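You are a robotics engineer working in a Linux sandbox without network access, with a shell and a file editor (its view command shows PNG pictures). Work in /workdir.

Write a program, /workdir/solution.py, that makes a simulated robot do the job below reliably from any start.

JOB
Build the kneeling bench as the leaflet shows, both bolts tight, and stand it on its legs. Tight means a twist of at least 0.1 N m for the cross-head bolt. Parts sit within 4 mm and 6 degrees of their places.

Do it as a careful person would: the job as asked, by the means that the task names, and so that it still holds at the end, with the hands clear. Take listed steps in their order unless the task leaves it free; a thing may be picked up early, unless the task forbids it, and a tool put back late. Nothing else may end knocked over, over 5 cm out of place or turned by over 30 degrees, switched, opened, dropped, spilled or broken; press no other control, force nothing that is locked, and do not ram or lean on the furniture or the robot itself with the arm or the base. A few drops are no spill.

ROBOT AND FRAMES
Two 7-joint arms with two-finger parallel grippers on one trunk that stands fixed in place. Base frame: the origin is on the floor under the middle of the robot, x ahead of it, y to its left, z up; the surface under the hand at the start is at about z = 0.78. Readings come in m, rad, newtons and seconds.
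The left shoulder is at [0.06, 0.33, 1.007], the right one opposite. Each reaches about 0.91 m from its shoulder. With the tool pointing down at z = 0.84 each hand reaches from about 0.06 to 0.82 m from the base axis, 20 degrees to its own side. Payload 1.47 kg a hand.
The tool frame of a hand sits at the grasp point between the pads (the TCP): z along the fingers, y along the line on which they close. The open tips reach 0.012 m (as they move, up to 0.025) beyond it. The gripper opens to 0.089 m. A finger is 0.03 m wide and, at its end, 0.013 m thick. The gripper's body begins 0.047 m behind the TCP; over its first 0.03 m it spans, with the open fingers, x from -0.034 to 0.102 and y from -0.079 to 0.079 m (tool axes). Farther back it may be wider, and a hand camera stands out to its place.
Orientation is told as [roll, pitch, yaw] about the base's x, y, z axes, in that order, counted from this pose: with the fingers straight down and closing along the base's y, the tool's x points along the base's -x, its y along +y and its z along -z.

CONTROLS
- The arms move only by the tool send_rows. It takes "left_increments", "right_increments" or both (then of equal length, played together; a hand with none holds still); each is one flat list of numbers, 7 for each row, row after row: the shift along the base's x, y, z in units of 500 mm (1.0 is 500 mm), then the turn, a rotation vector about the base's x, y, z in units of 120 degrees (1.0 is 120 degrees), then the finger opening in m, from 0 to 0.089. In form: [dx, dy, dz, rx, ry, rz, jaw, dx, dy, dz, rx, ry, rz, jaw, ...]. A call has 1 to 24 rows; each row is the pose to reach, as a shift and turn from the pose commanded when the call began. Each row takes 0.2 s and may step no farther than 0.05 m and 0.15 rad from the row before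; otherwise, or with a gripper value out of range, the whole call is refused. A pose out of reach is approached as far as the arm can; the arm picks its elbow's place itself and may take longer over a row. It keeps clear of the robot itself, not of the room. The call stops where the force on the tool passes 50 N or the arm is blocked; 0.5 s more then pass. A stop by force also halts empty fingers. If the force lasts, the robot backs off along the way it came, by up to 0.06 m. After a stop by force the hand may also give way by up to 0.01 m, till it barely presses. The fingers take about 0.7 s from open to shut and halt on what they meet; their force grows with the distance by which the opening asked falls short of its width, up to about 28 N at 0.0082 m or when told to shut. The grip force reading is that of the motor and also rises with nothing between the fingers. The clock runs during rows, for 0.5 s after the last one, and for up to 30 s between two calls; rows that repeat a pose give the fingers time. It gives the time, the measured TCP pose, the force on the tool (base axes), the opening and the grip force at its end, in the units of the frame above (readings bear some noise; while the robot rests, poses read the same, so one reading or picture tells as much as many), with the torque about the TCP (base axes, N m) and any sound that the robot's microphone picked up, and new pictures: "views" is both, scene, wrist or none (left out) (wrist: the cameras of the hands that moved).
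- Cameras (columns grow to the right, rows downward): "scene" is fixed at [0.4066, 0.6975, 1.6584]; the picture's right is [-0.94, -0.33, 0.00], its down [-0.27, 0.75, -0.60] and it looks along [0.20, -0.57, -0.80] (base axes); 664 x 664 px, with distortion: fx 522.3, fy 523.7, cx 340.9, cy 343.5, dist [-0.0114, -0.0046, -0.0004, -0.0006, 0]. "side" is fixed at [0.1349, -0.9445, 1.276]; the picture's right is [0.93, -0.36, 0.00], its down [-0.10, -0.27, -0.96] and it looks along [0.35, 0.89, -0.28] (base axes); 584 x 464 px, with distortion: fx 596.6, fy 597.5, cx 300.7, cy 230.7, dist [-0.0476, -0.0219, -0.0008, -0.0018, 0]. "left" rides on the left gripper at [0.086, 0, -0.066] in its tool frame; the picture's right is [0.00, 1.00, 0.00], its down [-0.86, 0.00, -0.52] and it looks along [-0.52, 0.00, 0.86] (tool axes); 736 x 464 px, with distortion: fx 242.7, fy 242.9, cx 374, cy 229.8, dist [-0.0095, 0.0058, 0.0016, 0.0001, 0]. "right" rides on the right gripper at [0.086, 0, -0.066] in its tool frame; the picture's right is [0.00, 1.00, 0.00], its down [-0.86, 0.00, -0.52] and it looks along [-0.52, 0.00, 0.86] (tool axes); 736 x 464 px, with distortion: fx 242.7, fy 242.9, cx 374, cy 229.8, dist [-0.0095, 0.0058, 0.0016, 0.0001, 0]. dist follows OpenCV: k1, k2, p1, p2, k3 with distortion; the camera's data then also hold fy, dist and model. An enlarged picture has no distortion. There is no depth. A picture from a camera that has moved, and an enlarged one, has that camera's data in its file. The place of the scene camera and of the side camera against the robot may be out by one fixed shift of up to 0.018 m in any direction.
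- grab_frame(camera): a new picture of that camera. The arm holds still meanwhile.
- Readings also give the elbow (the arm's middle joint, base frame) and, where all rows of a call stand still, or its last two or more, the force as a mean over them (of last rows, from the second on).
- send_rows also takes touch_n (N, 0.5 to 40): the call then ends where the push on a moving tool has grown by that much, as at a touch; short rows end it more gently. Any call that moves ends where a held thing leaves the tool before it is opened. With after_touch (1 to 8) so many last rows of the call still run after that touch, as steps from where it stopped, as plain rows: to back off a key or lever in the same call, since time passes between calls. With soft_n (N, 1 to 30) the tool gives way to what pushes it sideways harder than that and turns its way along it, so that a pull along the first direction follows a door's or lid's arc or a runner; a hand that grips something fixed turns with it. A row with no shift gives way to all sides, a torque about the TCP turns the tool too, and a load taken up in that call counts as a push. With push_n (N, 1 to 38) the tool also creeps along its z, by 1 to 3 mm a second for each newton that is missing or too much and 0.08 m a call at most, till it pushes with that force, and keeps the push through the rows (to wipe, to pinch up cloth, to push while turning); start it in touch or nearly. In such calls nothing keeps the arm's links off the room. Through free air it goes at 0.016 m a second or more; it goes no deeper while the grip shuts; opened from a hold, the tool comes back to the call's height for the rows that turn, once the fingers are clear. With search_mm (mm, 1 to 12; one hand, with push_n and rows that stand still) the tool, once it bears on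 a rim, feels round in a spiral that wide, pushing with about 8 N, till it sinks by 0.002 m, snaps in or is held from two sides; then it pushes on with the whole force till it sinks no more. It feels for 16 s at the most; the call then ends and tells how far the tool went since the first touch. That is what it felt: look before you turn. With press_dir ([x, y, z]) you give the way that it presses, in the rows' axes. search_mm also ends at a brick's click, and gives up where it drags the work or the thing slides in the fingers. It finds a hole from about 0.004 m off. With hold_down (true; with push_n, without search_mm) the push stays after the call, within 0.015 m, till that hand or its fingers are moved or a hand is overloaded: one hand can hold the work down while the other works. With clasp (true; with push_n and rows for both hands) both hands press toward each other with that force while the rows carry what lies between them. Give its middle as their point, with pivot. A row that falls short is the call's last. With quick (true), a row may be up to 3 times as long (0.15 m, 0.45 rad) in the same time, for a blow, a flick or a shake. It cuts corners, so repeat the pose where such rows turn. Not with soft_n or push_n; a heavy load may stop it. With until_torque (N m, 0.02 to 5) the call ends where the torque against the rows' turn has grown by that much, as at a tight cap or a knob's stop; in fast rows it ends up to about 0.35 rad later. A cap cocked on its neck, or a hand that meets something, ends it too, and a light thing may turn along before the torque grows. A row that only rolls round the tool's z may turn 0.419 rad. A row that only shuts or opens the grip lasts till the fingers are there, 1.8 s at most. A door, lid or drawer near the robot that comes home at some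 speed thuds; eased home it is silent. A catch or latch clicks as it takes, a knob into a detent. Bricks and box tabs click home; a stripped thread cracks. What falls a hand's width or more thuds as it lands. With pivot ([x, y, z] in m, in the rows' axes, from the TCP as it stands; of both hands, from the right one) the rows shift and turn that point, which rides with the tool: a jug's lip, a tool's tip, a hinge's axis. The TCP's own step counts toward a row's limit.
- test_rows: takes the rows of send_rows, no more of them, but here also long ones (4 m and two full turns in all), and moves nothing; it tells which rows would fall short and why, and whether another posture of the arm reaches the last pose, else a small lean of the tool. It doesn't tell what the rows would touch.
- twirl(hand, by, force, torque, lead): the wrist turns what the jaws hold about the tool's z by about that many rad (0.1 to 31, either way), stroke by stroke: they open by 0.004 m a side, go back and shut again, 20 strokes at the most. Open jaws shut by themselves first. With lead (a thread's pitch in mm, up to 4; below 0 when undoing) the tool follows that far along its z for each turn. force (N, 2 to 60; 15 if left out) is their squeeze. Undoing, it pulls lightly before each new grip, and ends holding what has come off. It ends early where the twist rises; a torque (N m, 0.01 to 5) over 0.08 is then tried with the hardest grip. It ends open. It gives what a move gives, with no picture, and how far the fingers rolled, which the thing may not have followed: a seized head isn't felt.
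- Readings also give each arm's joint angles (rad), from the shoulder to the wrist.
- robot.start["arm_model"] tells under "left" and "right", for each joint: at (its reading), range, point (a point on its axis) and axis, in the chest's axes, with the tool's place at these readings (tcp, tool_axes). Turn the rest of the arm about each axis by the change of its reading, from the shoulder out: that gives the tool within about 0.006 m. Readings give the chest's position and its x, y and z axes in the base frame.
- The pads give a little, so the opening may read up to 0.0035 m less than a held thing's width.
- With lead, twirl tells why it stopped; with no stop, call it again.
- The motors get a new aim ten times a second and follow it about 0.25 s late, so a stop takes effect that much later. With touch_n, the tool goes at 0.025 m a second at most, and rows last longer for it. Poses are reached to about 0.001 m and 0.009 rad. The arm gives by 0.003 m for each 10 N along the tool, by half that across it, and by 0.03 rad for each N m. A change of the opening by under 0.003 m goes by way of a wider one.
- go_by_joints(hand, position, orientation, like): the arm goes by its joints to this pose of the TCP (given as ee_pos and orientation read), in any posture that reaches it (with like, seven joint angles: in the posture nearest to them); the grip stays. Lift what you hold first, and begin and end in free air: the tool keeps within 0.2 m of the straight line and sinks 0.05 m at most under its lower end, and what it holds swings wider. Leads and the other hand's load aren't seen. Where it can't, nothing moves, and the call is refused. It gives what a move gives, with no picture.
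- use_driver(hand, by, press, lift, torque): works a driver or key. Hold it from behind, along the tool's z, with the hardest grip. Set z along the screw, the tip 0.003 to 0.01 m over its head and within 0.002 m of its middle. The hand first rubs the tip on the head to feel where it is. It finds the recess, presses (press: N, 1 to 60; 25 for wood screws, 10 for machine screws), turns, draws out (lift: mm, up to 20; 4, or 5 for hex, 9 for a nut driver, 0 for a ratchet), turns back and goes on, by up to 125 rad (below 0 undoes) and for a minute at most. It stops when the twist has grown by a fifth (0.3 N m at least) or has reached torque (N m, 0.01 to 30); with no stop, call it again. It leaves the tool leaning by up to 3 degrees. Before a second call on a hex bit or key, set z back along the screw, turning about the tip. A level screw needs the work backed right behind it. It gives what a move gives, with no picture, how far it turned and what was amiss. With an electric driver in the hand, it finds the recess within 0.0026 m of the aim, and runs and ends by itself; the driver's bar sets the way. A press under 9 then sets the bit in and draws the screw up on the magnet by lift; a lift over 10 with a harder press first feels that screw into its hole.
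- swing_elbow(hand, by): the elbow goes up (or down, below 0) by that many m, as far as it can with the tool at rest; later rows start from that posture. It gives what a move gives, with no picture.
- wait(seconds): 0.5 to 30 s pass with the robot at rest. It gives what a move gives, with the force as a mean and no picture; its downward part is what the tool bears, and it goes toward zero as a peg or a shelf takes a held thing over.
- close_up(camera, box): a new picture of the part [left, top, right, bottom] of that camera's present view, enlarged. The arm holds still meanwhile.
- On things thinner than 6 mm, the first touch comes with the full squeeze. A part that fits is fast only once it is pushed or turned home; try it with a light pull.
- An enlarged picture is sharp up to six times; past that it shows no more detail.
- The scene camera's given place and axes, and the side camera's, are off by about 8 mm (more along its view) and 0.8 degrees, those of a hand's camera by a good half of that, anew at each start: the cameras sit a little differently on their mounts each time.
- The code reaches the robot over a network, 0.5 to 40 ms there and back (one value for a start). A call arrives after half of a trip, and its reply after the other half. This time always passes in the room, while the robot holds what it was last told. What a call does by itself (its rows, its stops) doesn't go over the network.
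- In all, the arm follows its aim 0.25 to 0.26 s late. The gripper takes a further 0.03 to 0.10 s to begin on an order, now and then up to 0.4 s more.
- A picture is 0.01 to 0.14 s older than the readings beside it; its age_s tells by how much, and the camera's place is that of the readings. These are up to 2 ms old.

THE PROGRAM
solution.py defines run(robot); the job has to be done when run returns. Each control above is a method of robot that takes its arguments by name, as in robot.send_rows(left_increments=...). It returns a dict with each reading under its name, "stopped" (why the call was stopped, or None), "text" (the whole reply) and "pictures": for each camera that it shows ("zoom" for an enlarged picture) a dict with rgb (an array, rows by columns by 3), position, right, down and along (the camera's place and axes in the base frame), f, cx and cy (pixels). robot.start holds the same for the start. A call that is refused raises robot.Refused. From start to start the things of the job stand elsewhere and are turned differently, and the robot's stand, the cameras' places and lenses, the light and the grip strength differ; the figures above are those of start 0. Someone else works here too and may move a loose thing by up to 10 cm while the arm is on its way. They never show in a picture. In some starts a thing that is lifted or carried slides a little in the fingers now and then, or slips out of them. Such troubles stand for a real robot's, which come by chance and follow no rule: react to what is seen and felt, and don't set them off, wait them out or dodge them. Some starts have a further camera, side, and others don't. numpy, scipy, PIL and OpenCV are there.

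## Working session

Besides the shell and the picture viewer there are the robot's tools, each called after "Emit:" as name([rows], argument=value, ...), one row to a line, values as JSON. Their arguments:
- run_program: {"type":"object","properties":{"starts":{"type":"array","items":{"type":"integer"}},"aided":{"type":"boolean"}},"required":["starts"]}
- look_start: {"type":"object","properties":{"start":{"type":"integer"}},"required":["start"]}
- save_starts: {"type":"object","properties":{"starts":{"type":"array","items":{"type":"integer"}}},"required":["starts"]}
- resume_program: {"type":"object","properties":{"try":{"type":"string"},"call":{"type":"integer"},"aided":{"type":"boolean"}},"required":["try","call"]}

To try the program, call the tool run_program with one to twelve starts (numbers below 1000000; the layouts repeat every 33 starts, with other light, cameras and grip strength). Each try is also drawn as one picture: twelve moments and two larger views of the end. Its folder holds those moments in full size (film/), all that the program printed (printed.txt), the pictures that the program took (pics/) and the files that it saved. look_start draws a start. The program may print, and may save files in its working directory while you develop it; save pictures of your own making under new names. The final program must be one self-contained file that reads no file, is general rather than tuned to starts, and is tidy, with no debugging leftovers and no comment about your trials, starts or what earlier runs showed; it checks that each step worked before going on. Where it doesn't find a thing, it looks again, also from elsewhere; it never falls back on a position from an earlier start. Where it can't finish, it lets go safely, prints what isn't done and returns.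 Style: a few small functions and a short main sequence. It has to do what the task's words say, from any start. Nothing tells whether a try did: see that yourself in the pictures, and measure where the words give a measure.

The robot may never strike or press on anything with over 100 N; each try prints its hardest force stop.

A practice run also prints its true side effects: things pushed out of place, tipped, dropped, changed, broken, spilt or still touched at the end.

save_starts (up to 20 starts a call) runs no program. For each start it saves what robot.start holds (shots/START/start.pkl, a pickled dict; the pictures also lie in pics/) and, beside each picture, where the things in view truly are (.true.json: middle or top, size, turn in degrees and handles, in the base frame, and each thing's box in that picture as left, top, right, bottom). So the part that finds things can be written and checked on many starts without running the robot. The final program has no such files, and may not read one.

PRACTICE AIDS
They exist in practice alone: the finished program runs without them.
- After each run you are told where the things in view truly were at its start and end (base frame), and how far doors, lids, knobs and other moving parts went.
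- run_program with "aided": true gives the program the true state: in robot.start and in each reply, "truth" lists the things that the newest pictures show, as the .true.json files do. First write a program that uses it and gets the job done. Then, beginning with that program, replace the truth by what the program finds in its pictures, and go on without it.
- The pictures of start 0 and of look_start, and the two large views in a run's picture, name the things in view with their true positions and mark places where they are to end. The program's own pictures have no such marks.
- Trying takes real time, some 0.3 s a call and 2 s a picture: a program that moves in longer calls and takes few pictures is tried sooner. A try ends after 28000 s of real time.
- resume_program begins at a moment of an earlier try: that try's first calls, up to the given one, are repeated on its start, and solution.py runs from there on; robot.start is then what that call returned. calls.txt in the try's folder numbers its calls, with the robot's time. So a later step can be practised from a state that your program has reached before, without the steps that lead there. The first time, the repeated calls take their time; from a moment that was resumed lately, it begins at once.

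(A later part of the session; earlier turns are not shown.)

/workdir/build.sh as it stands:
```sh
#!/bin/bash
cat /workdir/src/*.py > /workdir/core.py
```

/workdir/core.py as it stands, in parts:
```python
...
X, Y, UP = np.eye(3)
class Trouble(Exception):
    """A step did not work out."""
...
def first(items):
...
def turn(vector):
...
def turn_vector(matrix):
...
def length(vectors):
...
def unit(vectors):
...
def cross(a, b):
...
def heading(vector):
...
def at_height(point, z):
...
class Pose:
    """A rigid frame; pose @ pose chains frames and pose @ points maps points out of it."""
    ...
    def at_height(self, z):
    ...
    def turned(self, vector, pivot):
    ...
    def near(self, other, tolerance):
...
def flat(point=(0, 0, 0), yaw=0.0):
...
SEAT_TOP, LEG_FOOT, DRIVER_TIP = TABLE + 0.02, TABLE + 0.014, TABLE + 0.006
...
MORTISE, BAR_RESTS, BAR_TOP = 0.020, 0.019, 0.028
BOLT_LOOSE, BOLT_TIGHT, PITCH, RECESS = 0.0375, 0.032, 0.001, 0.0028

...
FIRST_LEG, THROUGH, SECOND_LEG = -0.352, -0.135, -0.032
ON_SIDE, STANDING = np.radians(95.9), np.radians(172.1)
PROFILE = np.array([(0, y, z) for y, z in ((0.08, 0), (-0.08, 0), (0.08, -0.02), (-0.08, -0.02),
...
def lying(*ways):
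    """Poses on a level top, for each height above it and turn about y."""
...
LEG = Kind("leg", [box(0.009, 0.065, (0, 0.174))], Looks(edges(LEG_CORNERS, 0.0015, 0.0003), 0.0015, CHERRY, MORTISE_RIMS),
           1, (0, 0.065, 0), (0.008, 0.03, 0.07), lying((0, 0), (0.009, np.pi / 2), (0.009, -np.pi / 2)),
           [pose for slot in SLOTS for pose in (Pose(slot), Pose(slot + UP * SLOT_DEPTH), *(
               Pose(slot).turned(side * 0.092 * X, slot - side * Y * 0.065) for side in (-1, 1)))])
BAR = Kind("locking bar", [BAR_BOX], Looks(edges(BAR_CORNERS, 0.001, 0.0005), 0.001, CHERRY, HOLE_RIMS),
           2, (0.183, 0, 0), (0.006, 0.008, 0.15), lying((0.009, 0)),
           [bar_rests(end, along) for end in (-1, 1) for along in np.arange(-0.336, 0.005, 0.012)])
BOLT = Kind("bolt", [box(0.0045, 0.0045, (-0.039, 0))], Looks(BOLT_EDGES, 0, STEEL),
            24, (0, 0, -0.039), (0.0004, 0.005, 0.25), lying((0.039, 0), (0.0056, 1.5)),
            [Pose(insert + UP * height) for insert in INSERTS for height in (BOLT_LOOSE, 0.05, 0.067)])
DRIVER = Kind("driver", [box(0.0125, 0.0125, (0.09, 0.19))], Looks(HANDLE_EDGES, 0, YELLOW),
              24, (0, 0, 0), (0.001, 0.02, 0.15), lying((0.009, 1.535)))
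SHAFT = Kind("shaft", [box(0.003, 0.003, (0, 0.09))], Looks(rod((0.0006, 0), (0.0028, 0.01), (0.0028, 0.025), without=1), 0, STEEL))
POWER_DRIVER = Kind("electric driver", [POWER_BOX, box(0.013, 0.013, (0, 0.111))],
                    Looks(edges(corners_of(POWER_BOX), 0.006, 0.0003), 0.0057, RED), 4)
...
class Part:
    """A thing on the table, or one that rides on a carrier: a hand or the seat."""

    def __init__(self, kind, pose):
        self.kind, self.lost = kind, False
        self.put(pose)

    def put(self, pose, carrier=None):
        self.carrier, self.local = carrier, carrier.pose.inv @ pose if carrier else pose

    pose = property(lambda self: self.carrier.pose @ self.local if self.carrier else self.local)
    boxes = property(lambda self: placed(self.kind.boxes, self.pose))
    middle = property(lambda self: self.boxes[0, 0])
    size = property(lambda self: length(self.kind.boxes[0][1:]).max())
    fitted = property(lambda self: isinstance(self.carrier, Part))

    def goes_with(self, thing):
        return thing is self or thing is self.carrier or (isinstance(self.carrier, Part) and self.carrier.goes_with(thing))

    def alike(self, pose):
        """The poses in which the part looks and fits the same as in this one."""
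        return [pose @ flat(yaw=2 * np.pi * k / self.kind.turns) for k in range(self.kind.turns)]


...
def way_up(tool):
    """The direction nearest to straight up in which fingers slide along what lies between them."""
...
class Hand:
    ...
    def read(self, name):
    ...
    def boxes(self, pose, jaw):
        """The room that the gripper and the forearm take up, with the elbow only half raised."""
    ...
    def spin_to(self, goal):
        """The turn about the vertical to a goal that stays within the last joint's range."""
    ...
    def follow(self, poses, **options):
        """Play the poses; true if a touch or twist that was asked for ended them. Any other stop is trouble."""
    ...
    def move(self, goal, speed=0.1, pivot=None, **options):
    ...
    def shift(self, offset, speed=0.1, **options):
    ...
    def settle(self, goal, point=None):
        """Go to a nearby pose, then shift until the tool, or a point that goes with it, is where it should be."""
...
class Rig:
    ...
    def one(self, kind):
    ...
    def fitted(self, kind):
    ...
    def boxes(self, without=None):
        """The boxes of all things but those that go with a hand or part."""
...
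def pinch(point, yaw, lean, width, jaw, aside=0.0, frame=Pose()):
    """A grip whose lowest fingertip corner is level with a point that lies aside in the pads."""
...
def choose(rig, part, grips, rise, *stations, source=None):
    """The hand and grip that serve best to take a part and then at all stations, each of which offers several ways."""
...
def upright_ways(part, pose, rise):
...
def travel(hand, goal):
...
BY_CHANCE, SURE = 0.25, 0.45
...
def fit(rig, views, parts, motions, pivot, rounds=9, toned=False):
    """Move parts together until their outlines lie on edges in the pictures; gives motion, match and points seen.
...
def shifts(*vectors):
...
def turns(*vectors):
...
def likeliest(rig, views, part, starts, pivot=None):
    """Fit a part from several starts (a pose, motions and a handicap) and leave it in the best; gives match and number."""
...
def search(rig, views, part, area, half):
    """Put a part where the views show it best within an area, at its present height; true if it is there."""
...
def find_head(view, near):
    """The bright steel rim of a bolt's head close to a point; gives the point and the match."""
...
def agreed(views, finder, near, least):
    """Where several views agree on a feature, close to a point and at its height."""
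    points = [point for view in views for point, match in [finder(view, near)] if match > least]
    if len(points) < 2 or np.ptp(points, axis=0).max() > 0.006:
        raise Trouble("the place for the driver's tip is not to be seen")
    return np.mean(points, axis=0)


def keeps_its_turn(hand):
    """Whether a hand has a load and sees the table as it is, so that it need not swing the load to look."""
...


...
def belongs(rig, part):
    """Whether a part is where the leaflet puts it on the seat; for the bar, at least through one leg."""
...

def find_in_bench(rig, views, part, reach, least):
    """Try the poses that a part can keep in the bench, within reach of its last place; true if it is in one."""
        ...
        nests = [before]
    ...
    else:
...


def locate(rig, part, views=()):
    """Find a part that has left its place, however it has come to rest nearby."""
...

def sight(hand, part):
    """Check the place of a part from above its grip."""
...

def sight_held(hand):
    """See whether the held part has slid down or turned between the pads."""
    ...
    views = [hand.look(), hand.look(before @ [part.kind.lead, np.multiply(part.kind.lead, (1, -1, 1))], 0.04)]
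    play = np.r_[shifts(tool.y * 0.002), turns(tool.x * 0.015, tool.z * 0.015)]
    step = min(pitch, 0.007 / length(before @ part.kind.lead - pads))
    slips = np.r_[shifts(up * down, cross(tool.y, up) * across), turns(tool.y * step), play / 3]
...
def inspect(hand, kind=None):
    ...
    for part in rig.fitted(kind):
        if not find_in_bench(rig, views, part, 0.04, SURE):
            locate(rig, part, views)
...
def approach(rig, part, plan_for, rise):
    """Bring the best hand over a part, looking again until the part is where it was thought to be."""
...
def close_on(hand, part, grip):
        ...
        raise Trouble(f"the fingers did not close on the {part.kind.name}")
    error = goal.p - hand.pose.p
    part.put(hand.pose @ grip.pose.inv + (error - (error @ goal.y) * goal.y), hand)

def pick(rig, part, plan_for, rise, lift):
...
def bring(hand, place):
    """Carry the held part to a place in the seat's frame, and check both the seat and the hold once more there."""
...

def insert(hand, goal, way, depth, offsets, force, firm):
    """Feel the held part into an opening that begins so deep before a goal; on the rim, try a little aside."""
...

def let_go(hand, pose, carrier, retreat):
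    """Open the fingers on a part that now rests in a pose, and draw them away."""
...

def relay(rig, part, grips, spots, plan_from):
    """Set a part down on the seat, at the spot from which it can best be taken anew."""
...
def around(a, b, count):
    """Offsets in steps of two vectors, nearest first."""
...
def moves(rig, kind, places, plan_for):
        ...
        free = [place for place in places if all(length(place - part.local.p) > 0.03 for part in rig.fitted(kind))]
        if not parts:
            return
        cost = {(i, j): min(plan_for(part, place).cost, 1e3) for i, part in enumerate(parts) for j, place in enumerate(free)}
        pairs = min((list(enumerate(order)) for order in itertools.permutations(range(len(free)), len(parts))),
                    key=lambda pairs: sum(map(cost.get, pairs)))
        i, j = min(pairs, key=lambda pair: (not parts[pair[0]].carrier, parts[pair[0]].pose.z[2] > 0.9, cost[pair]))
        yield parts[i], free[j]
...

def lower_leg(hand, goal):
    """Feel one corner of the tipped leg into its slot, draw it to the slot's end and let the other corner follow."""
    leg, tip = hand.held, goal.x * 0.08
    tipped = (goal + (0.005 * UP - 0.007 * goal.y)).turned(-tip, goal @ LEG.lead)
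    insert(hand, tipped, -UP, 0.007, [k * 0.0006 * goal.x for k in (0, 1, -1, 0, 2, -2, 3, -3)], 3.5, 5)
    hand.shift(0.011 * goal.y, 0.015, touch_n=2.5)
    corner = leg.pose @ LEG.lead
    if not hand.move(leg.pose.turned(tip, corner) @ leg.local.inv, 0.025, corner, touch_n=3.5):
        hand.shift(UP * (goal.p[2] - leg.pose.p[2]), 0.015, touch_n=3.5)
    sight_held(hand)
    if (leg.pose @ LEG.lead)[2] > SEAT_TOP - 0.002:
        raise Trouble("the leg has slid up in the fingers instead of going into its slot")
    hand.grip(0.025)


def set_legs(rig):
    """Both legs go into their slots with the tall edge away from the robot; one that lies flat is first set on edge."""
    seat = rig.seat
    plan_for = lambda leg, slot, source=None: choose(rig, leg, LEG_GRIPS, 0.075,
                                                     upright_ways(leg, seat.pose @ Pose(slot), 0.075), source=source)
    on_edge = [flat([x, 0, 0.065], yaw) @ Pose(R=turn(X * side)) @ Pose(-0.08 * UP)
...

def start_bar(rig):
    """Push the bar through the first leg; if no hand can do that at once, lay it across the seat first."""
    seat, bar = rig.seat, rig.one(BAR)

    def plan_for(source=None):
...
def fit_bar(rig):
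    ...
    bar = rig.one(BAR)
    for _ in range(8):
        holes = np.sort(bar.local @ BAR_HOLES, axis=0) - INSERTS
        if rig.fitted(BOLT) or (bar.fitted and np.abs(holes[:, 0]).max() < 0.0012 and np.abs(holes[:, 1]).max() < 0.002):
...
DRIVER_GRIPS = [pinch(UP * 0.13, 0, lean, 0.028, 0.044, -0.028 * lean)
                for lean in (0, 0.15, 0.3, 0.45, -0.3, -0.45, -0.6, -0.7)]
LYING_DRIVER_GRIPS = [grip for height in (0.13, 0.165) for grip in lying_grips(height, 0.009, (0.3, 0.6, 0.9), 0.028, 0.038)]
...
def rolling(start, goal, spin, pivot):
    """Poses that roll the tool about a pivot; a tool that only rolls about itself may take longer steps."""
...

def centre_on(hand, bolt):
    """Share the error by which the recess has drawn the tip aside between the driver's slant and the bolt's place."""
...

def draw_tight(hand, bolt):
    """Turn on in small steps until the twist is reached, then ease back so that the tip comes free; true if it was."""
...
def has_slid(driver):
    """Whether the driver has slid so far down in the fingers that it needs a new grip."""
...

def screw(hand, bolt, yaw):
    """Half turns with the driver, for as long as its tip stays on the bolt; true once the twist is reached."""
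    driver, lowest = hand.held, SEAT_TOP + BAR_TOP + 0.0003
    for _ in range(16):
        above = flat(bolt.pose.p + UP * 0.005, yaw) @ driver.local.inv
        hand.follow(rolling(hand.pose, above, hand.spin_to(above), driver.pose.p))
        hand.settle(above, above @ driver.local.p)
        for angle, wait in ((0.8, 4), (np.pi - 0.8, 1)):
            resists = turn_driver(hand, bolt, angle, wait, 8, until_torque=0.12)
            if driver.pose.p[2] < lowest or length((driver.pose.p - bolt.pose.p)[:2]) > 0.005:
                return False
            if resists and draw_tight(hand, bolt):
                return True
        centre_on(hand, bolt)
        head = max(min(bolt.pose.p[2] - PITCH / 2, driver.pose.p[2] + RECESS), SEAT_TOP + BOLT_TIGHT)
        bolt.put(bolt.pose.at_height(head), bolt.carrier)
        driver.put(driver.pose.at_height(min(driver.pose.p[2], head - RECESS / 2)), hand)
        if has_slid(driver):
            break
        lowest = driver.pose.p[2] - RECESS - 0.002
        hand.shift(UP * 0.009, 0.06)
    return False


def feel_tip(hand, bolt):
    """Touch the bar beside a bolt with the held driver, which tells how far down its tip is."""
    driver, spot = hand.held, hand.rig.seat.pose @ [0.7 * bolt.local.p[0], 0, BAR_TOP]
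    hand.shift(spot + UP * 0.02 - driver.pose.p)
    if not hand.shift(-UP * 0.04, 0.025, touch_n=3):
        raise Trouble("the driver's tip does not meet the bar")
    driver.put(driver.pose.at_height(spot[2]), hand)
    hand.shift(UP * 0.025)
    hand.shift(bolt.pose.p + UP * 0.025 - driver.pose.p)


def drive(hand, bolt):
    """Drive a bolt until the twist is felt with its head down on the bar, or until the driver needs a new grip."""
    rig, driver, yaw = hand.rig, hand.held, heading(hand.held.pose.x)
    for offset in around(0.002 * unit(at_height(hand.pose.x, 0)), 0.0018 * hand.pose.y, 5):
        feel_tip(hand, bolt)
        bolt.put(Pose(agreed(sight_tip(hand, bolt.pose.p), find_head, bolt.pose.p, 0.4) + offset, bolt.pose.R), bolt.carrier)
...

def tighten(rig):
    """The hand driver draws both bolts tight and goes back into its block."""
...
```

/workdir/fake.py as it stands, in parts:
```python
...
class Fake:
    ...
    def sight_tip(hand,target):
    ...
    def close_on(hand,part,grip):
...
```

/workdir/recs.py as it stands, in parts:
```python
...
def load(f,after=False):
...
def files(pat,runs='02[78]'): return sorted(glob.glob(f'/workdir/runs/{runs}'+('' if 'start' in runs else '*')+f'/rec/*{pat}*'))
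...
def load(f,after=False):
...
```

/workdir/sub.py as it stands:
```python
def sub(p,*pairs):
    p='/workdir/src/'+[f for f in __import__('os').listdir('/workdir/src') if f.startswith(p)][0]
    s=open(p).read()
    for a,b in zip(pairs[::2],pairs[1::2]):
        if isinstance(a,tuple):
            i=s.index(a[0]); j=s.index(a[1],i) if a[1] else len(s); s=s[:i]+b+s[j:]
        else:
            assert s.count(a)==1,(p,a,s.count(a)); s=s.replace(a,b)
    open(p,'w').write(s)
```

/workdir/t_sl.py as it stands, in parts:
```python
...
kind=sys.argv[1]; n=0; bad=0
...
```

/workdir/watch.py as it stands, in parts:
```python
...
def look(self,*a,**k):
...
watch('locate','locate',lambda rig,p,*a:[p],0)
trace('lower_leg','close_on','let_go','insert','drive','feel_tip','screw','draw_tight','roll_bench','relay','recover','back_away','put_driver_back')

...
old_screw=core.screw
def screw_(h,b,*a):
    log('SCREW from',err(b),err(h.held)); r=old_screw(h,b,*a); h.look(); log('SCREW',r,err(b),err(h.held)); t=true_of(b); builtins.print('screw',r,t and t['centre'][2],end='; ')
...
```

```bash
cd /workdir; cat > t_x.py <<'E'
import glob,re,numpy as np
for f in sorted(glob.glob('/workdir/runs/04[78]*/log.txt')+glob.glob('/workdir/runs/05*/log.txt')):
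    L=open(f).read().split('\n'); out=[]
    for i,l in enumerate(L):
        if re.search(r'\d lower_leg',l):
            for j in range(i,max(i-12,0),-1):
                if ' insert ' in L[j] and "'touch_n': 2.5" in L[j+1]:
                    a=np.array(re.search(r'\[(.*?)\]',L[j]).group(1).split(),float); b=np.array(re.search(r'\[(.*?)\]',L[j+1]).group(1).split(','),float)
                    out.append(f"{np.linalg.norm((a-b)[:2])*1000:.1f}{'T' if 'touch;' in L[j+1] else '-'}"+''.join('t' if 'touch;' in L[j+k] else '.' for k in (2,3))); break
    print(f.split('/')[-2],*out,end=' | ')
E
python t_x.py; echo; ls runs/050_start165/rec | tr '\n' ' '
```

```text
047_start106 11.8-.. 7.4T.. | 047_start108 10.9-.. 8.2T.t | 047_start85 11.2T.. 9.6T.. | 048_start106 9.5-.. 8.8T.. | 048_start108 10.3T.. 6.2T.. | 048_start12 10.2-.. 9.2T.. | 048_start13 | 048_start133 9.2T.t 6.8Tt. | 048_start137 10.3-.. 8.8T.. | 048_start141 11.1T.t 8.5T.. | 048_start143 10.0-.. 10.0T.. | 048_start146 9.8T.t 8.0T.. | 048_start3 10.0T.. 8.2T.. | 048_start71 6.2Tt. | 048_start85 10.7-.. 8.4T.. | 050_start165 9.9T.t 7.0Tt. | 050_start169 9.7-.. 10.8-.t 5.6Tt. | 050_start173 8.5T.. 7.7T.. | 050_start182 9.0T.. 8.2T.t | 
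001_findseat_seat.pkl 002_survey_.pkl 003_sight_leg.pkl 004_held_leg.pkl 005_stays_seat.pkl 006_held_leg.pkl 007_held_leg.pkl 008_held_leg.pkl 009_seat_seat.pkl 010_inspect_leg.pkl 011_sight_leg.pkl 012_held_leg.pkl 013_stays_seat.pkl 014_seat_seat.pkl 015_inspect_seat.pkl 016_held_leg.pkl 017_held_leg.pkl 018_seat_seat.pkl 019_inspect_leg.pkl 020_sight_bar.pkl 021_held_bar.pkl 022_locate_bar.pkl 023_seat_seat.pkl 024_inspect_leg.pkl 025_sight_bar.pkl 026_held_bar.pkl 027_locate_bar.pkl 
```

```bash
cd /workdir; cat > e1.py <<'E'
from sub import sub
sub('b',
'BOLT_LOOSE, BOLT_TIGHT, PITCH, RECESS = 0.0375, 0.032, 0.001, 0.0028','BOLT_LOOSE, BOLT_TIGHT, PITCH, RECESS = 0.0375, 0.032, 0.001, 0.0033',
'2, (0.183, 0, 0), (0.006, 0.008, 0.15), lying((0.009, 0)),','2, (0.183, 0, 0), (0.006, 0.008, 0.15), lying((0.009, 0)) + [Pose(UP * 0.018, ON_EDGE)],',
'ON_SIDE, STANDING = np.radians(95.9), np.radians(172.1)','ON_SIDE, STANDING, ON_EDGE = np.radians(95.9), np.radians(172.1), turn(X * np.pi / 2)',
'(0.001, 0.02, 0.15), lying((0.009, 1.535))','(0.001, 0.025, 0.005), lying((0.009, 1.535))',
'''        self.kind, self.lost = kind, False
''','''        self.kind, self.lost, self.source = kind, False, pose
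''',
'''    middle = property(lambda self: self.boxes[0, 0])
''','''    middle = property(lambda self: self.boxes[0, 0])
    lead = property(lambda self: self.pose @ self.kind.lead)
''')
sub('f',
('def find_in_bench','def locate'),'''def head_shows(views, bolt):
    return any(match > 0.4 and length(point - bolt.pose.p) < 0.004
               for view in views for point, match in [find_head(view, bolt.pose.p)])


def find_in_bench(rig, views, part, reach, least):
    """Try the poses that a part can keep in the bench, within reach of its last place; true if it is in one."""
    seat, before = rig.seat, part.pose
    nests = [seat.pose @ nest for nest in part.kind.nests if length(seat.pose @ nest.p - before.p) < reach]
    if not nests or (part.kind is BOLT and part.fitted):
        nests = [before]
    play = np.r_[shifts(seat.pose.x * (0.007 if part.kind is BAR else 0.002), seat.pose.y * 0.002), turns(UP * 0.015)]
    match, number = likeliest(rig, views, part, [(nest, play, 0) for nest in nests])
    if match < least or (part.kind is BOLT and not head_shows(views, part)):
        part.put(before, part.carrier)
        return False
    part.put(nests[number] if part.kind is LEG else part.pose)
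    part.put(part.pose, seat if belongs(rig, part) else None)
    return True


''',
('def sight_held','    play = np.r_[shifts(tool.y * 0.002), turns(tool.x * 0.015'),'''def sight_askew(hand, views):
    """See whether the held bolt, of which the pads have only the low head, hangs to one side."""
    bolt, side = hand.held, hand.pose.y
    motions = np.r_[turns(cross(side, bolt.pose.z) * 0.1), shifts(side * 0.001)]
    motion, match, _ = fit(hand.rig, views, [bolt], motions, bolt.pose.p)
    if match > SURE and length(turn_vector(motion.R)) > 0.02:
        bolt.put(bolt.pose.turned(turn_vector(motion.R), bolt.pose.p), hand)


def sight_held(hand):
    """See whether the held part has slid down or turned between the pads."""
    part, tool = hand.held, hand.pose
    views = [hand.look(), hand.look(part.pose @ [part.kind.lead, np.multiply(part.kind.lead, (1, -1, 1))], 0.04)]
    if part.kind is BOLT:
        sight_askew(hand, views)
    (across, down, pitch), before, pads, up = part.kind.slip, part.pose, tool @ (0.012 * UP), way_up(tool)
''',
'0.007 / length(before @ part.kind.lead - pads))','0.007 / length(part.lead - pads))',
'if not find_in_bench(rig, views, part, 0.04, SURE):','if not find_in_bench(rig, views, part, 0.04, SURE + 0.05 * (kind is LEG)):')
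sub('g',
'''    error = goal.p - hand.pose.p
    part.put(hand''','''    error, part.source = goal.p - hand.pose.p, part.pose
    part.put(hand''',
('def insert','def let_go'),'''def feel(hand, spot, lift):
    """Touch a spot with the held part's lead, which tells how far down that is, and lift it again."""
    part = hand.held
    hand.shift(at_height(spot - part.lead, 0))
    if not hand.shift(UP * (spot[2] - 0.02 - part.lead[2]), 0.025, touch_n=3):
        raise Trouble(f"the {part.kind.name} does not meet what is under it")
    part.put(part.pose + UP * (spot[2] - part.lead[2]), hand)
    hand.shift(UP * lift)


def insert(hand, goal, way, depth, offsets, force, firm):
    """Feel the held part into an opening that begins so deep before a goal; on the rim, try a little aside."""
    part, lead = hand.held, hand.held.kind.lead
    to_go = lambda: (goal @ lead - part.lead) @ way
    if hand.move((goal + -way * (depth + 0.003)) @ part.local.inv, 0.025, part.lead, touch_n=2 * force):
        raise Trouble(f"the {part.kind.name} met something early")
    for offset in offsets:
        before = goal + (offset - way * (depth + 0.003))
        hand.settle(before @ part.local.inv, before @ lead)
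        hand.shift(way * (to_go() - depth + 0.0075), 0.015, touch_n=force)
        if to_go() < depth - 0.0045:
            hand.shift(way * (to_go() + 0.001), 0.025, touch_n=firm)
            if to_go() < max(0.004, 0.15 * depth):
                return
        hand.shift(way * (to_go() - depth - 0.003))
    raise Trouble(f"the {part.kind.name} does not go in")


''',
'''def relay(''','''def put_back(hand):
    """Return the held part to the place from which it was taken."""
    part = hand.held
    if part.kind is DRIVER:
        return put_driver_back(hand.rig)
    travel(hand, (part.source + UP * 0.025) @ part.local.inv)
    hand.shift(-UP * 0.035, 0.025, touch_n=3)
    let_go(hand, part.source, None, UP * 0.06)


def relay(''',
'''        if not parts:
            return
''','''        if not parts:
            return
        for hand in rig.hands:
            if hand.held and hand.held.kind is not kind:
                put_back(hand)
''',
('def lower_leg','def set_legs'),'''def lower_leg(hand, goal):
    """Feel one corner of the tipped leg into its slot, draw it to the slot's end and let the other corner follow."""
    leg, tip, beside = hand.held, goal.x * 0.09, 0.015 * np.sign((hand.shoulder - goal.p) @ goal.x) * goal.x
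    tipped = (goal + (0.005 * UP - 0.01 * goal.y)).turned(-tip, goal @ LEG.lead)
    hand.move((tipped + (beside + UP * 0.035)) @ leg.local.inv, 0.06, leg.lead)
    feel(hand, at_height(leg.lead, SEAT_TOP), 0.005)
    insert(hand, tipped, -UP, 0.007, [k * 0.0006 * goal.x for k in (0, 1, -1, 0, 2, -2, 3, -3)], 3.5, 5)
    entered = hand.pose
    hand.shift(0.022 * goal.y, 0.015, touch_n=1.5)
    if hand.pose.near(entered, 0.009):
        hand.move(entered + 0.013 * goal.y, 0.015, touch_n=2.5)
    if not hand.move(leg.pose.turned(tip, leg.lead) @ leg.local.inv, 0.025, leg.lead, touch_n=3.5):
        hand.shift(UP * (goal.p[2] - leg.pose.p[2]), 0.015, touch_n=3.5)
    sight_held(hand)
    if leg.lead[2] > SEAT_TOP - 0.002:
        raise Trouble("the leg has slid up in the fingers instead of going into its slot")
    hand.grip(0.025)


''',
'''def start_bar(rig):
    """Push the bar through the first leg; if no hand can do that at once, lay it across the seat first."""
    seat, bar = rig.seat, rig.one(BAR)
''','''def lay_flat(rig, bar):
    """Tip a bar that stands on its edge so far that it sinks onto its face as the fingers draw away."""
    grips = [pinch(np.array([along, 0, 0.004]), yaw, lean, 0.018, 0.03, frame=Pose(R=ON_EDGE.T))
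             for along in (0, 0.04, -0.04) for yaw in (0, np.pi) for lean in (0, 0.3, -0.3)]
    tipped = lambda: [[(pose + UP * 0.003).turned(side * 0.6 * pose.x, pose.p)]
                      for pose in bar.alike(bar.pose) for side in (-1, 1)]
    plan = approach(rig, bar, lambda: choose(rig, bar, grips, 0.06, tipped()), 0.06)
    close_on(plan.hand, bar, plan.grip)
    plan.hand.move(plan.ways[1][0] @ plan.grip.pose)
    let_go(plan.hand, bar.pose, None, -0.06 * plan.hand.pose.z)
    locate(rig, bar)


def start_bar(rig):
    """Push the bar through the first leg; if no hand can do that at once, lay it across the seat first."""
    seat, bar = rig.seat, rig.one(BAR)
    if abs(bar.pose.z[2]) < 0.5:
        return lay_flat(rig, bar)
''',
('def centre_on','def draw_tight'),'''def in_recess(driver, bolt):
    miss = driver.lead - bolt.pose.p
    return abs(miss[2] + RECESS) < 0.002 and length(miss[:2]) < 0.0025


def centre_on(hand, bolt):
    """Share the error by which the recess has drawn the tip aside between the driver's slant and the bolt's place."""
    driver, grip = hand.held, hand.pose.p
    miss, arm = at_height(driver.lead - bolt.pose.p, 0), driver.lead - grip
    driver.put(driver.pose.turned(cross(miss / 2, arm) / (arm @ arm), grip), hand)
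    bolt.put(bolt.pose + miss / 2, bolt.carrier)
    return miss


def turn_driver(hand, bolt, angle, wait, press, **options):
    """Press the held driver on a bolt, giving way to its recess once it is in, and turn it clockwise."""
    driver = hand.held
    start = hand.pose + (centre_on(hand, bolt) if in_recess(driver, bolt) else at_height(bolt.pose.p - driver.lead, 0))
    poses = rolling(start, start.turned(-UP * angle, bolt.pose.p), -angle, bolt.pose.p)
    return hand.follow([start] * wait + poses + poses[-1:], push_n=press, press_dir=list(-UP), **options)


''',
('def screw','def tighten'),'''def screw(hand, bolt, yaw):
    """Half turns with the driver, for as long as its tip finds the recess; true once the twist is reached."""
    driver, sighted, misses = hand.held, bolt.pose.p, 0
    for _ in range(5 + round(2 * (bolt.local.p[2] - BOLT_TIGHT) / PITCH)):
        above = flat(bolt.pose.p + UP * 0.005, yaw) @ driver.local.inv
        hand.follow(rolling(hand.pose, above, hand.spin_to(above), driver.lead))
        hand.settle(above, above @ driver.local.p)
        for angle, wait in ((0.8, 4), (np.pi - 0.8, 1)):
            resists = turn_driver(hand, bolt, angle, wait, 8, until_torque=0.12)
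            if driver.lead[2] < bolt.pose.p[2] - RECESS - 0.002 or length((driver.lead - sighted)[:2]) > 0.005:
                return False
            if resists and draw_tight(hand, bolt):
                return True
        misses = 0 if in_recess(driver, bolt) else misses + 1
        if not misses:
            centre_on(hand, bolt)
            head = np.clip(driver.lead[2] + RECESS, SEAT_TOP + BOLT_TIGHT, bolt.pose.p[2])
            bolt.put(bolt.pose.at_height(head), bolt.carrier)
        if misses > 1 or length((bolt.pose.p - sighted)[:2]) > 0.003:
            break
        hand.shift(UP * (bolt.pose.p[2] + 0.005 - driver.lead[2]), 0.06)
    return False


def aim_at(hand, bolt, offset):
    """Look closely at the held driver's tip and at a bolt's head."""
    hand.shift(bolt.pose.p + UP * 0.025 - hand.held.lead)
    head = agreed(sight_tip(hand, bolt.pose.p), find_head, bolt.pose.p, 0.4)
    if head is None:
        bolt.lost = True
        raise Trouble("the bolt's head is not to be seen")
    bolt.put(Pose(head + offset, bolt.pose.R), bolt.carrier)


def drive(hand, bolt):
    """Drive a bolt until the twist is felt with its head down on the bar, or at least some way."""
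    rig, driver, yaw, height = hand.rig, hand.held, heading(hand.held.pose.x), bolt.pose.p[2]
    feel_bar = lambda: feel(hand, rig.seat.pose @ [0.7 * bolt.local.p[0], 0, BAR_TOP], 0.03)
    for offset in around(0.002 * unit(at_height(hand.pose.x, 0)), 0.0018 * hand.pose.y, 5):
        feel_bar()
        if has_slid(driver):
            return
        aim_at(hand, bolt, offset)
        twisted, pressing = screw(hand, bolt, yaw), hand.pose
        hand.shift(UP * (bolt.pose.p[2] + 0.02 - driver.lead[2]), 0.05)
        if twisted:
            feel_bar()
            if -0.004 < (pressing @ driver.local.p)[2] - SEAT_TOP - BAR_TOP < 0.003:
                return rig.tight.append(bolt)
        if bolt.pose.p[2] < height - 0.001:
            return
        bring(hand, rig.seat.pose.inv @ flat(bolt.pose.p + UP * 0.03, yaw))
    raise Trouble("a bolt does not draw tight")


def put_driver_back(rig):
    driver = rig.one(DRIVER)
    grips = lambda: DRIVER_GRIPS if driver.pose.z[2] > 0.9 else LYING_DRIVER_GRIPS
    plan = pick(rig, driver, lambda: choose(rig, driver, grips(), 0.06, upright_ways(driver, rig.driver_home, 0.09)), 0.06, 0.04)
    hand, home = plan.hand, plan.ways[1][0]
    travel(hand, (home + UP * 0.09) @ driver.local.inv)
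    sight_held(hand)
    hole = home @ (0.064 * UP)
    feel(hand, hole + 0.016 * unit(at_height(hole - rig.one(POWER_DRIVER).pose.p, 0)), 0.026)
    hand.shift(at_height(hole - driver.lead, 0))
    seen = agreed(sight_tip(hand, hole), find_hole, hole, 0.25)  # a hand that leans far does not see the hole
    rig.driver_home = home = Pose(at_height(hole if seen is None else seen, DRIVER_TIP), home.R)
    insert(hand, home, -UP, 0.064, around(0.002 * X, 0.002 * Y, 13), 3.5, 5)
    let_go(hand, home, None, UP * 0.075)
    sight(hand, driver)


''',
'''    for _ in range(8):
        loose =''','''    for _ in range(14):
        loose =''')
sub('f',
('    """Where several views agree','def keeps_its_turn'),'''    """Where several views agree on a feature, close to a point and at its height; None if they do not."""
    points = [point for view in views for point, match in [finder(view, near)] if match > least]
    return np.mean(points, axis=0) if len(points) > 1 and np.ptp(points, axis=0).max() < 0.006 else None


''')
E
python e1.py && ./build.sh && sed -i "s/'feel_tip'/'feel','lay_flat','put_back'/" watch.py; cat fake.py | head -80; cat t_sl.py; cat t_fall.py
```

```text
"""kinematic dry run of the planner on saved layouts"""
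import sys,pickle,time,traceback
import numpy as np, core
from core import *
from lay import things
from scipy.spatial.transform import Rotation as Ro
def from_truth(t):
    n=t['name']; c=np.array(t['centre']); y=np.radians(t.get('yaw',0))
    if n=='bench seat':
        y=y if np.sin(y)>0 else y+np.pi
        return Part(SEAT,flat(at_height(c,SEAT_TOP),y))
    if n=='bench leg': return Part(LEG,flat(at_height(c,LEG_FOOT),y+np.pi))
    if n=='locking bar': return Part(BAR,flat(at_height(c,TABLE+.009),y))
    if n=='cross-head bolt': return Part(BOLT,flat(at_height(c,TABLE+.039),0))
    if n=='electric cross screwdriver': return Part(POWER_DRIVER,flat(at_height(c,DRIVER_TIP),y))
    if n=='cross screwdriver': return Part(DRIVER,flat(at_height(c,DRIVER_TIP),y))
    if n=='tool block': return Part(TOOL_BLOCK,flat(at_height(c,TABLE),y))
    if n=='leg holder': return Part(HOLDER,flat(at_height(c,TABLE),y))
def complete(parts):
    k=lambda K:[p for p in parts if p.kind is K]
    seat=k(SEAT)[0].pose
    if not k(POWER_DRIVER): parts+= [Part(POWER_DRIVER,(seat@flat([.36,0,0])).at_height(DRIVER_TIP)),Part(DRIVER,(seat@flat([.36,-.083,0])).at_height(DRIVER_TIP))]
    if not k(TOOL_BLOCK):
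        a,b=k(POWER_DRIVER)[0].pose.p,k(DRIVER)[0].pose.p; parts.append(Part(TOOL_BLOCK,flat(at_height((a+b)/2,TABLE),heading(b-a))))
    if not k(HOLDER):
        a,b=sorted(k(LEG),key=lambda l:-(l.pose.p@seat.x)); d=unit(b.pose.p-a.pose.p); parts.append(Part(HOLDER,flat(at_height(a.pose.p+.06*d,TABLE),heading(d))))
    return parts
class Fake:
    def __init__(s,n):
        s.start=pickle.load(open(f'shots/{n}/start.pkl','rb')); s.r=dict(s.start); s.t=0; s.calls=0; s.trace=[]
    def send_rows(s,touch_n=None,until_torque=None,push_n=None,press_dir=None,**kw):
        for h in s.rig.hands:
            inc=kw.get(h.side+'_increments')
            if inc is None: continue
            inc=np.reshape(inc,(-1,7)); assert len(inc)<=24
            P=h.pose; prev=P
            for r in inc:
                Q=Pose(P.p+r[:3]*.5,turn(r[3:6]*np.radians(120))@P.R)
                assert length(Q.p-prev.p)<=.05 and length(turn_vector(Q.R@prev.R.T))<=(.419 if length(Q.p-prev.p)<.002 and length(Q.z-prev.z)<.03 else .15),('step',length(Q.p-prev.p)); prev=Q
                assert h.spare_reach(Q)>-.003,('reach',h.side,Q.p)
                s.trace.append((h.side,Q))
            s.r=dict(s.r); s.r[h.side+'_ee_pos']=list(Q.p); s.r[h.side+'_orientation']=list(Ro.from_matrix(Q.R@DOWNWARD).as_euler('xyz'))
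            s.r[h.side+'_opening']=r[6] if r[6]>0 else s.width
            q=list(s.r[h.side+'_joint angles']); q[6]=h.sign*h.roll(Q); s.r[h.side+'_joint angles']=q
            s.t+=len(inc)*.2+.5; s.calls+=1
        s.r['stopped']=None; s.r['text']=''
        return s.r
    def test_rows(s,**kw): return {'text':'every row is in reach'}
def surveyed(n):
    import glob,spy
    for f in sorted(glob.glob(f'/workdir/runs/*_start{n}/rec/*survey*'))[::-1]:
        P=[Part(spy.KINDS[k],Pose(p,R)) for k,p,R,c in pickle.load(open(f,'rb'))['after']['parts'][1:] if k not in('bit','shaft')]
        if len(P)==11: return P
def dry(n,parts=None,verbose=True,prepare=None):
    f=Fake(n); rig=Rig(f); f.rig=rig; out=[]
    rig.parts+=parts or surveyed(n) or complete([p for p in map(from_truth,{(t['name'],tuple(np.round(t['centre'],2))):t for t in things(n)}.values()) if p])
    d=rig.one(DRIVER); rig.parts.append(Part(SHAFT,d.pose)); rig.one(SHAFT).put(d.pose,d); rig.driver_home=d.pose
    for name in 'sight sight_held sight_seat'.split(): setattr(core,name,lambda *a:None)
    core.Hand.look=lambda *a:None
    core.Hand.raise_elbow=lambda s:None; core.refit=lambda *a,**k:1.; core.seat_stays=lambda h:True; core.find_in_bench=lambda *a:True; core.agreed=lambda v,f,near,l:near
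    def sight_tip(hand,target):
        tool=hand.pose
        for side in (-.038,.038,0): hand.move(hand.drawn_in(tool+(side*tool.y-.012*at_height(tool.x,0)),.002))
    core.sight_tip=sight_tip; core.feel_tip=lambda h,b:0
    def screw(hand,bolt,yaw):
        G=flat(bolt.pose.p,yaw)@hand.held.local.inv; hand.follow(glide(hand.pose,G,.2,hand.spin_to(G))); turn_driver(hand,bolt,np.pi,1,8); hand.held.put(hand.held.pose.at_height(.829),hand); return True
    core.screw=screw
    def close_on(hand,part,grip):
        f.width=grip.width; P=part.pose@grip.pose
        out.append(f"{part.kind.name[:3]}:{hand.side[0]} ln{np.arccos(min(1,-P.z[2])):.2f} r{hand.roll(P):.1f} s{hand.spare_reach(P)*1000:.0f}")
        old(hand,part,grip)
    old=dry.close_on; core.close_on=close_on
    t=time.time(); rig.front=rig.one(SEAT).pose
    try:
        for h in rig.hands: h.move(h.drawn_in(h.pose.at_height(max(h.pose.p[2],1.1))))
        if prepare: prepare(rig)
        for name,step in STEPS[1:]: step(rig)
        finish(rig)
        res='ok'
    except Exception as e:
from recs import *
import sys
kind=sys.argv[1]; n=0; bad=0
for f in files('held_'+kind,'04[3-8]')+files('held_'+kind,'050'):
    r=load(f); p=r['part']; h=r['hand']
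    try: e0,_,t=terr(r)
    except ValueError: continue
    tilt0=np.degrees(np.arccos(min(1,p.pose.z[2])))
    T=h.pose; R=np.array([unit(at_height(T.x,0)),T.y,UP])
    spy.set_state(r['rig'],pickle.load(open(f,'rb'))['after']); p2=r['rig'].parts[pickle.load(open(f,'rb'))['part']]; r['part']=p2
    e1,_,_=terr(r); tilt1=np.degrees(np.arccos(min(1,p2.pose.z[2]))); n+=1
    if length(e0)>float(sys.argv[2]) or length(e1)>float(sys.argv[2]) or abs(tilt0-t['tilt'])>2.2 or abs(tilt1-t['tilt'])>2.2:
        print(f.split('/')[-3][2:],f.split('/')[-1][:3],'true-belief',(-R@e0).round(0),'left',(-R@e1).round(0),f'tilt {tilt0:.0f}>{tilt1:.0f} true',t['tilt'],f'lean {np.arccos(min(1,-T.z[2])):.2f}')
print(n)
import fake,core,sys,numpy as np
from core import *
ALL=core.STEPS
def built(rig,bolts=False):
    s=rig.seat
    for l,slot in zip(rig.all(LEG),SLOTS): l.put(s.pose@Pose(slot),s)
    rig.one(BAR).put(s.pose@bar_rests(-1,0),s)
    if bolts:
        for b,i in zip(rig.all(BOLT),INSERTS): b.put(s.pose@Pose(i+UP*BOLT_TIGHT),s)
def scatter(rig,part,rnd,a,b,spread=.05):
    boxes=rig.boxes(part)
    for _ in range(3000):
        p=a+(b-a)*rnd.uniform()+rnd.normal(size=3)*spread; top=rnd.choice([TABLE,SEAT_TOP,TABLE+.03]); rest=part.kind.rests[-1 if part.kind is not LEG else rnd.integers(1,3)]
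        pose=flat(at_height(p,top),rnd.uniform(0,7))@rest; pose=pose+at_height(p-pose@part.kind.boxes[0][0],0)
        g=gaps(placed(part.kind.boxes,pose),boxes); c=at_height(pose@part.kind.boxes[0][0],top-.004)
        if g.min()>-.002 and gaps(placed(box(.001,.001,.001),Pose(c)),boxes).min()<0 and (rig.seat.pose.inv@c)[1]<.08: part.put(pose); return (rig.seat.pose.inv@part.middle).round(2),round(heading(pose.z),1)
what=sys.argv[1]
for n in map(int,sys.argv[2:]):
    rnd=np.random.default_rng(n); info=[]
    def prepare(rig):
        s=rig.seat
        if what=='bolt':
            built(rig); b=rig.all(BOLT)[0]; info.append(scatter(rig,b,rnd,b.pose.p,s.pose.p)); fake.STEPS=(None,ALL[3])
        if what=='driver':
            built(rig,True); rig.tight=rig.all(BOLT); b=rig.one(DRIVER); info.append(scatter(rig,b,rnd,b.pose.p,s.pose.p)); fake.STEPS=(None,ALL[4])
        if what=='leg':
            b=rig.all(LEG)[0]; info.append(scatter(rig,b,rnd,b.pose.p,s.pose.p)); fake.STEPS=(None,ALL[1])
        if what=='bar':
            built(rig); b=rig.one(BAR); info.append(scatter(rig,b,rnd,s.pose@[.3,-.1,0],s.pose@[-.3,-.1,0],.08)); fake.STEPS=(None,ALL[2])
        if what=='bench':
            built(rig,True); s.put(flat(at_height(s.pose@[0,-.04,0],TABLE),heading(s.pose.x))@rolled(.21)); fake.STEPS=(None,ALL[5])
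        print(*info,end=' ')
        if what=='driver':
            G=LYING_DRIVER_GRIPS
            print('pick',''.join(str(int(choose(rig,b,[g],.06).hand is not None)) for g in G),'put',''.join(str(int(choose(rig,b,[g],.06,upright_ways(b,rig.driver_home,.09),source=rig.driver_home).hand is not None)) for g in G),'top',''.join(str(int(choose(rig,b,[g],.06).hand is not None)) for g in lying_grips(.15,.011,(.01,-.3,-.6),.028,.04)),end=' ')
    fake.dry(n%33,verbose=2,prepare=prepare)
```

```bash
cd /workdir; python - <<'E'
s=open('fake.py').read()
s=s.replace("core.feel_tip=lambda h,b:0","core.feel=lambda h,spot,lift:(h.shift(at_height(spot-h.held.lead,0)),h.shift(spot-h.held.lead),h.shift(UP*lift))")
open('fake.py','w').write(s)
E
export OMP_NUM_THREADS=1
cat > t_x.py <<'E'
from recs import *
import sys
# head check on fitted bolts, leg threshold
out=[]
for f in files('inspect_bolt','04[78]')+files('inspect_bolt','050'):
    r=load(f,True); rig=r['rig']; V=r['views'][:2]
    for b in rig.fitted(BOLT):
        out.append(' '.join(f"{m:.2f}/{length(p-b.pose.p)*1000:.0f}" for v in V for p,m in [find_head(v,b.pose.p)]))
print(*out,sep=' | ')
E
python t_x.py & (python fake.py 3 6 12 13 14 15 16 17 18 19 | cut -c1-250); wait
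```

```text
0.65/1 1.36/0 | 0.67/1 1.36/0 | 0.64/1 1.37/0 | 0.51/1 1.40/0 | 0.91/1 1.59/1 | 0.68/1 1.43/0 | 0.98/1 1.30/0 | 0.30/1 1.20/1 | 0.68/0 1.17/1 | 0.25/2 1.17/1 | 0.71/0 1.15/0 | 0.56/1 1.31/1 | 0.94/1 1.63/0 | 0.55/15 1.35/1 | 0.90/1 1.62/0 | 0.61/2 1.34/0 | 0.93/1 1.36/0 | 0.86/1 1.76/0 | 0.66/2 1.41/1 | 1.07/1 1.93/0 | 0.63/1 1.25/1 | 0.72/1 1.26/0 | 0.52/2 1.30/0 | 0.82/1 1.65/0 | 0.70/1 1.52/1 | 0.89/1 1.39/0 | 0.80/1 1.52/0 | 0.99/1 1.43/0 | 0.83/1 1.54/1 | 0.79/2 1.43/1 | 0.92/1 1.31/0 | 0.71/1 1.44/1 | 1.39/1 1.89/0 | 0.91/1 1.36/0 | 0.68/1 1.50/0 | 0.50/1 1.23/1 | 0.83/1 1.63/0 | 0.55/15 1.25/1 | 0.77/1 1.48/0 | 0.79/1 1.42/1 | 1.00/1 1.36/0 | 0.45/2 1.28/1 | 0.55/1 1.28/0 | 0.42/1 1.29/0 | 1.21/2 1.98/1 | 1.39/1 1.97/1 | 0.89/1 1.31/1
3 ok t=475 calls=255 cpu=7 
6 ok t=473 calls=256 cpu=7 
12 ok t=474 calls=255 cpu=9 
13 ok t=467 calls=250 cpu=6 
14 ok t=480 calls=259 cpu=8 
15 ok t=485 calls=261 cpu=10 
16 ok t=466 calls=248 cpu=8 
17 ok t=481 calls=257 cpu=9 
18 ok t=478 calls=256 cpu=7 
19 ok t=450 calls=242 cpu=7 
```

```bash
cd /workdir; cat picmap.py mont.py; cat runs/049_start169/printed.txt | head -20; ls runs/049_start169/pics | wc -l; ls runs/049_start169/pics | head -5; python - <<'E'
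import json,glob
f=sorted(glob.glob('/workdir/runs/049_start169/pics/*zoom*.json'))[5]; print(f,open(f).read()[:600])
E
```

```text
import sys,glob,json,os
def pics(run):
    run=sorted(glob.glob(f'/workdir/runs/{run}*'))[-1]
    fs=sorted([f for f in glob.glob(run+'/pics/*.png') if not os.path.basename(f).startswith('000')],key=lambda f:int(os.path.basename(f).split('_')[0]))
    calls=[l.split() for l in open(run+'/calls.txt') if l.split()[3] in('grab_frame','close_up')]
    return [(f,int(c[0]),float(c[1])) for f,c in zip(fs,calls)]
if __name__=='__main__':
    print(' '.join(f"{os.path.basename(f)[:-4]}@{t:.0f}" for f,c,t in pics(sys.argv[1]) if float(sys.argv[2])<=t<=float(sys.argv[3])))
import sys,glob,cv2,numpy as np
def mont(files,out='/workdir/pics/m.png',cols=3,w=600):
    ims=[]
    for f in files:
        im=cv2.imread(f) if isinstance(f,str) else f
        s=min(w/im.shape[1], w*464/736/im.shape[0]) if im.shape[1]>1.3*im.shape[0] else w/im.shape[1]
        im=cv2.resize(im,None,fx=s,fy=s,interpolation=cv2.INTER_AREA)
        if isinstance(f,str): cv2.putText(im,f.split('/')[-1][:-4],(4,16),0,.5,(0,255,255),1)
        ims.append(im)
    H=max(i.shape[0] for i in ims); rows=-(-len(ims)//cols)
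    M=np.zeros((H*rows,w*cols,3),np.uint8)
    for k,i in enumerate(ims): M[k//cols*H:k//cols*H+i.shape[0],k%cols*w:k%cols*w+min(w,i.shape[1])]=i[:,:w]
    cv2.imwrite(out,M)
if __name__=='__main__':
    run=sorted(glob.glob(f'/workdir/runs/{sys.argv[1]}*'))[-1]
    fs=[sorted(glob.glob(f'{run}/pics/{int(n):03d}_*.png'))[0] for n in sys.argv[4:]]
    mont(fs,cols=int(sys.argv[2]),w=int(sys.argv[3]))
Trouble with putting the bolts in: the bolt does not go in
Trouble with putting the bolts in: the bolt does not go in
Trouble with tightening the bolts: the place for the driver's tip is not to be seen
Trouble with tightening the bolts: the place for the driver's tip is not to be seen
Trouble with tightening the bolts: the place for the driver's tip is not to be seen
Trouble with tightening the bolts: the place for the driver's tip is not to be seen
Trouble with tightening the bolts: the place for the driver's tip is not to be seen
Trouble with tightening the bolts: the place for the driver's tip is not to be seen
Trouble with tightening the bolts: the place for the driver's tip is not to be seen
Trouble with tightening the bolts: the place for the driver's tip is not to be seen
Not done: tightening the bolts, standing the bench up
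516
000_left.json
000_left.png
000_right.json
000_right.png
000_scene.json
/workdir/runs/049_start169/pics/028_zoom.json {"position": [0.5418, 0.1541, 1.1168], "right": [0.9368, -0.35, 0.0001], "down": [-0.3006, -0.8042, 0.5128], "along": [-0.1794, -0.4804, -0.8585], "f": 1433.9, "cx": 483.8, "cy": 1069.8, "age_s": 0.129}
```

```bash
cd /workdir; python picmap.py 049_start169 380 760 | fold -w 220; awk '{print $1,$2,$4}' runs/049_start169/calls.txt | grep -c .
```

```text
313_right@403 314_zoom@404 315_zoom@404 316_zoom@404 328_right@424 329_zoom@424 341_right@440 342_zoom@440 343_zoom@440 344_zoom@440 363_right@468 364_zoom@468 365_zoom@468 366_zoom@468 372_left@484 373_zoom@484 381_left
@491 382_zoom@492 385_left@497 386_left@498 387_zoom@498 432_left@540 433_zoom@540 436_left@541 437_left@541 438_zoom@541 491_left@591 492_zoom@591 494_left@592 495_left@593 496_zoom@593 505_left@605 506_zoom@605 507_zoo
m@606 508_zoom@606 511_left@612 512_zoom@612 520_left@621 521_zoom@621 524_left@626 525_left@626 526_zoom@626 549_left@650 550_zoom@650 551_zoom@650 552_zoom@651 555_left@656 556_zoom@656 563_left@666 564_zoom@666 569_le
ft@674 570_left@674 571_zoom@674 577_zoom@681 578_zoom@681 580_zoom@683 581_zoom@683 583_zoom@684 584_zoom@684 618_left@745 619_left@746 620_zoom@746 626_zoom@752 627_zoom@752 629_zoom@754 630_zoom@754 632_zoom@755 633_z
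oom@755
811
```

```bash
cd /workdir; python mont.py 049_start169 3 520 387 433 438 492 496 521 526 550 578
```

```text
(no output)
```

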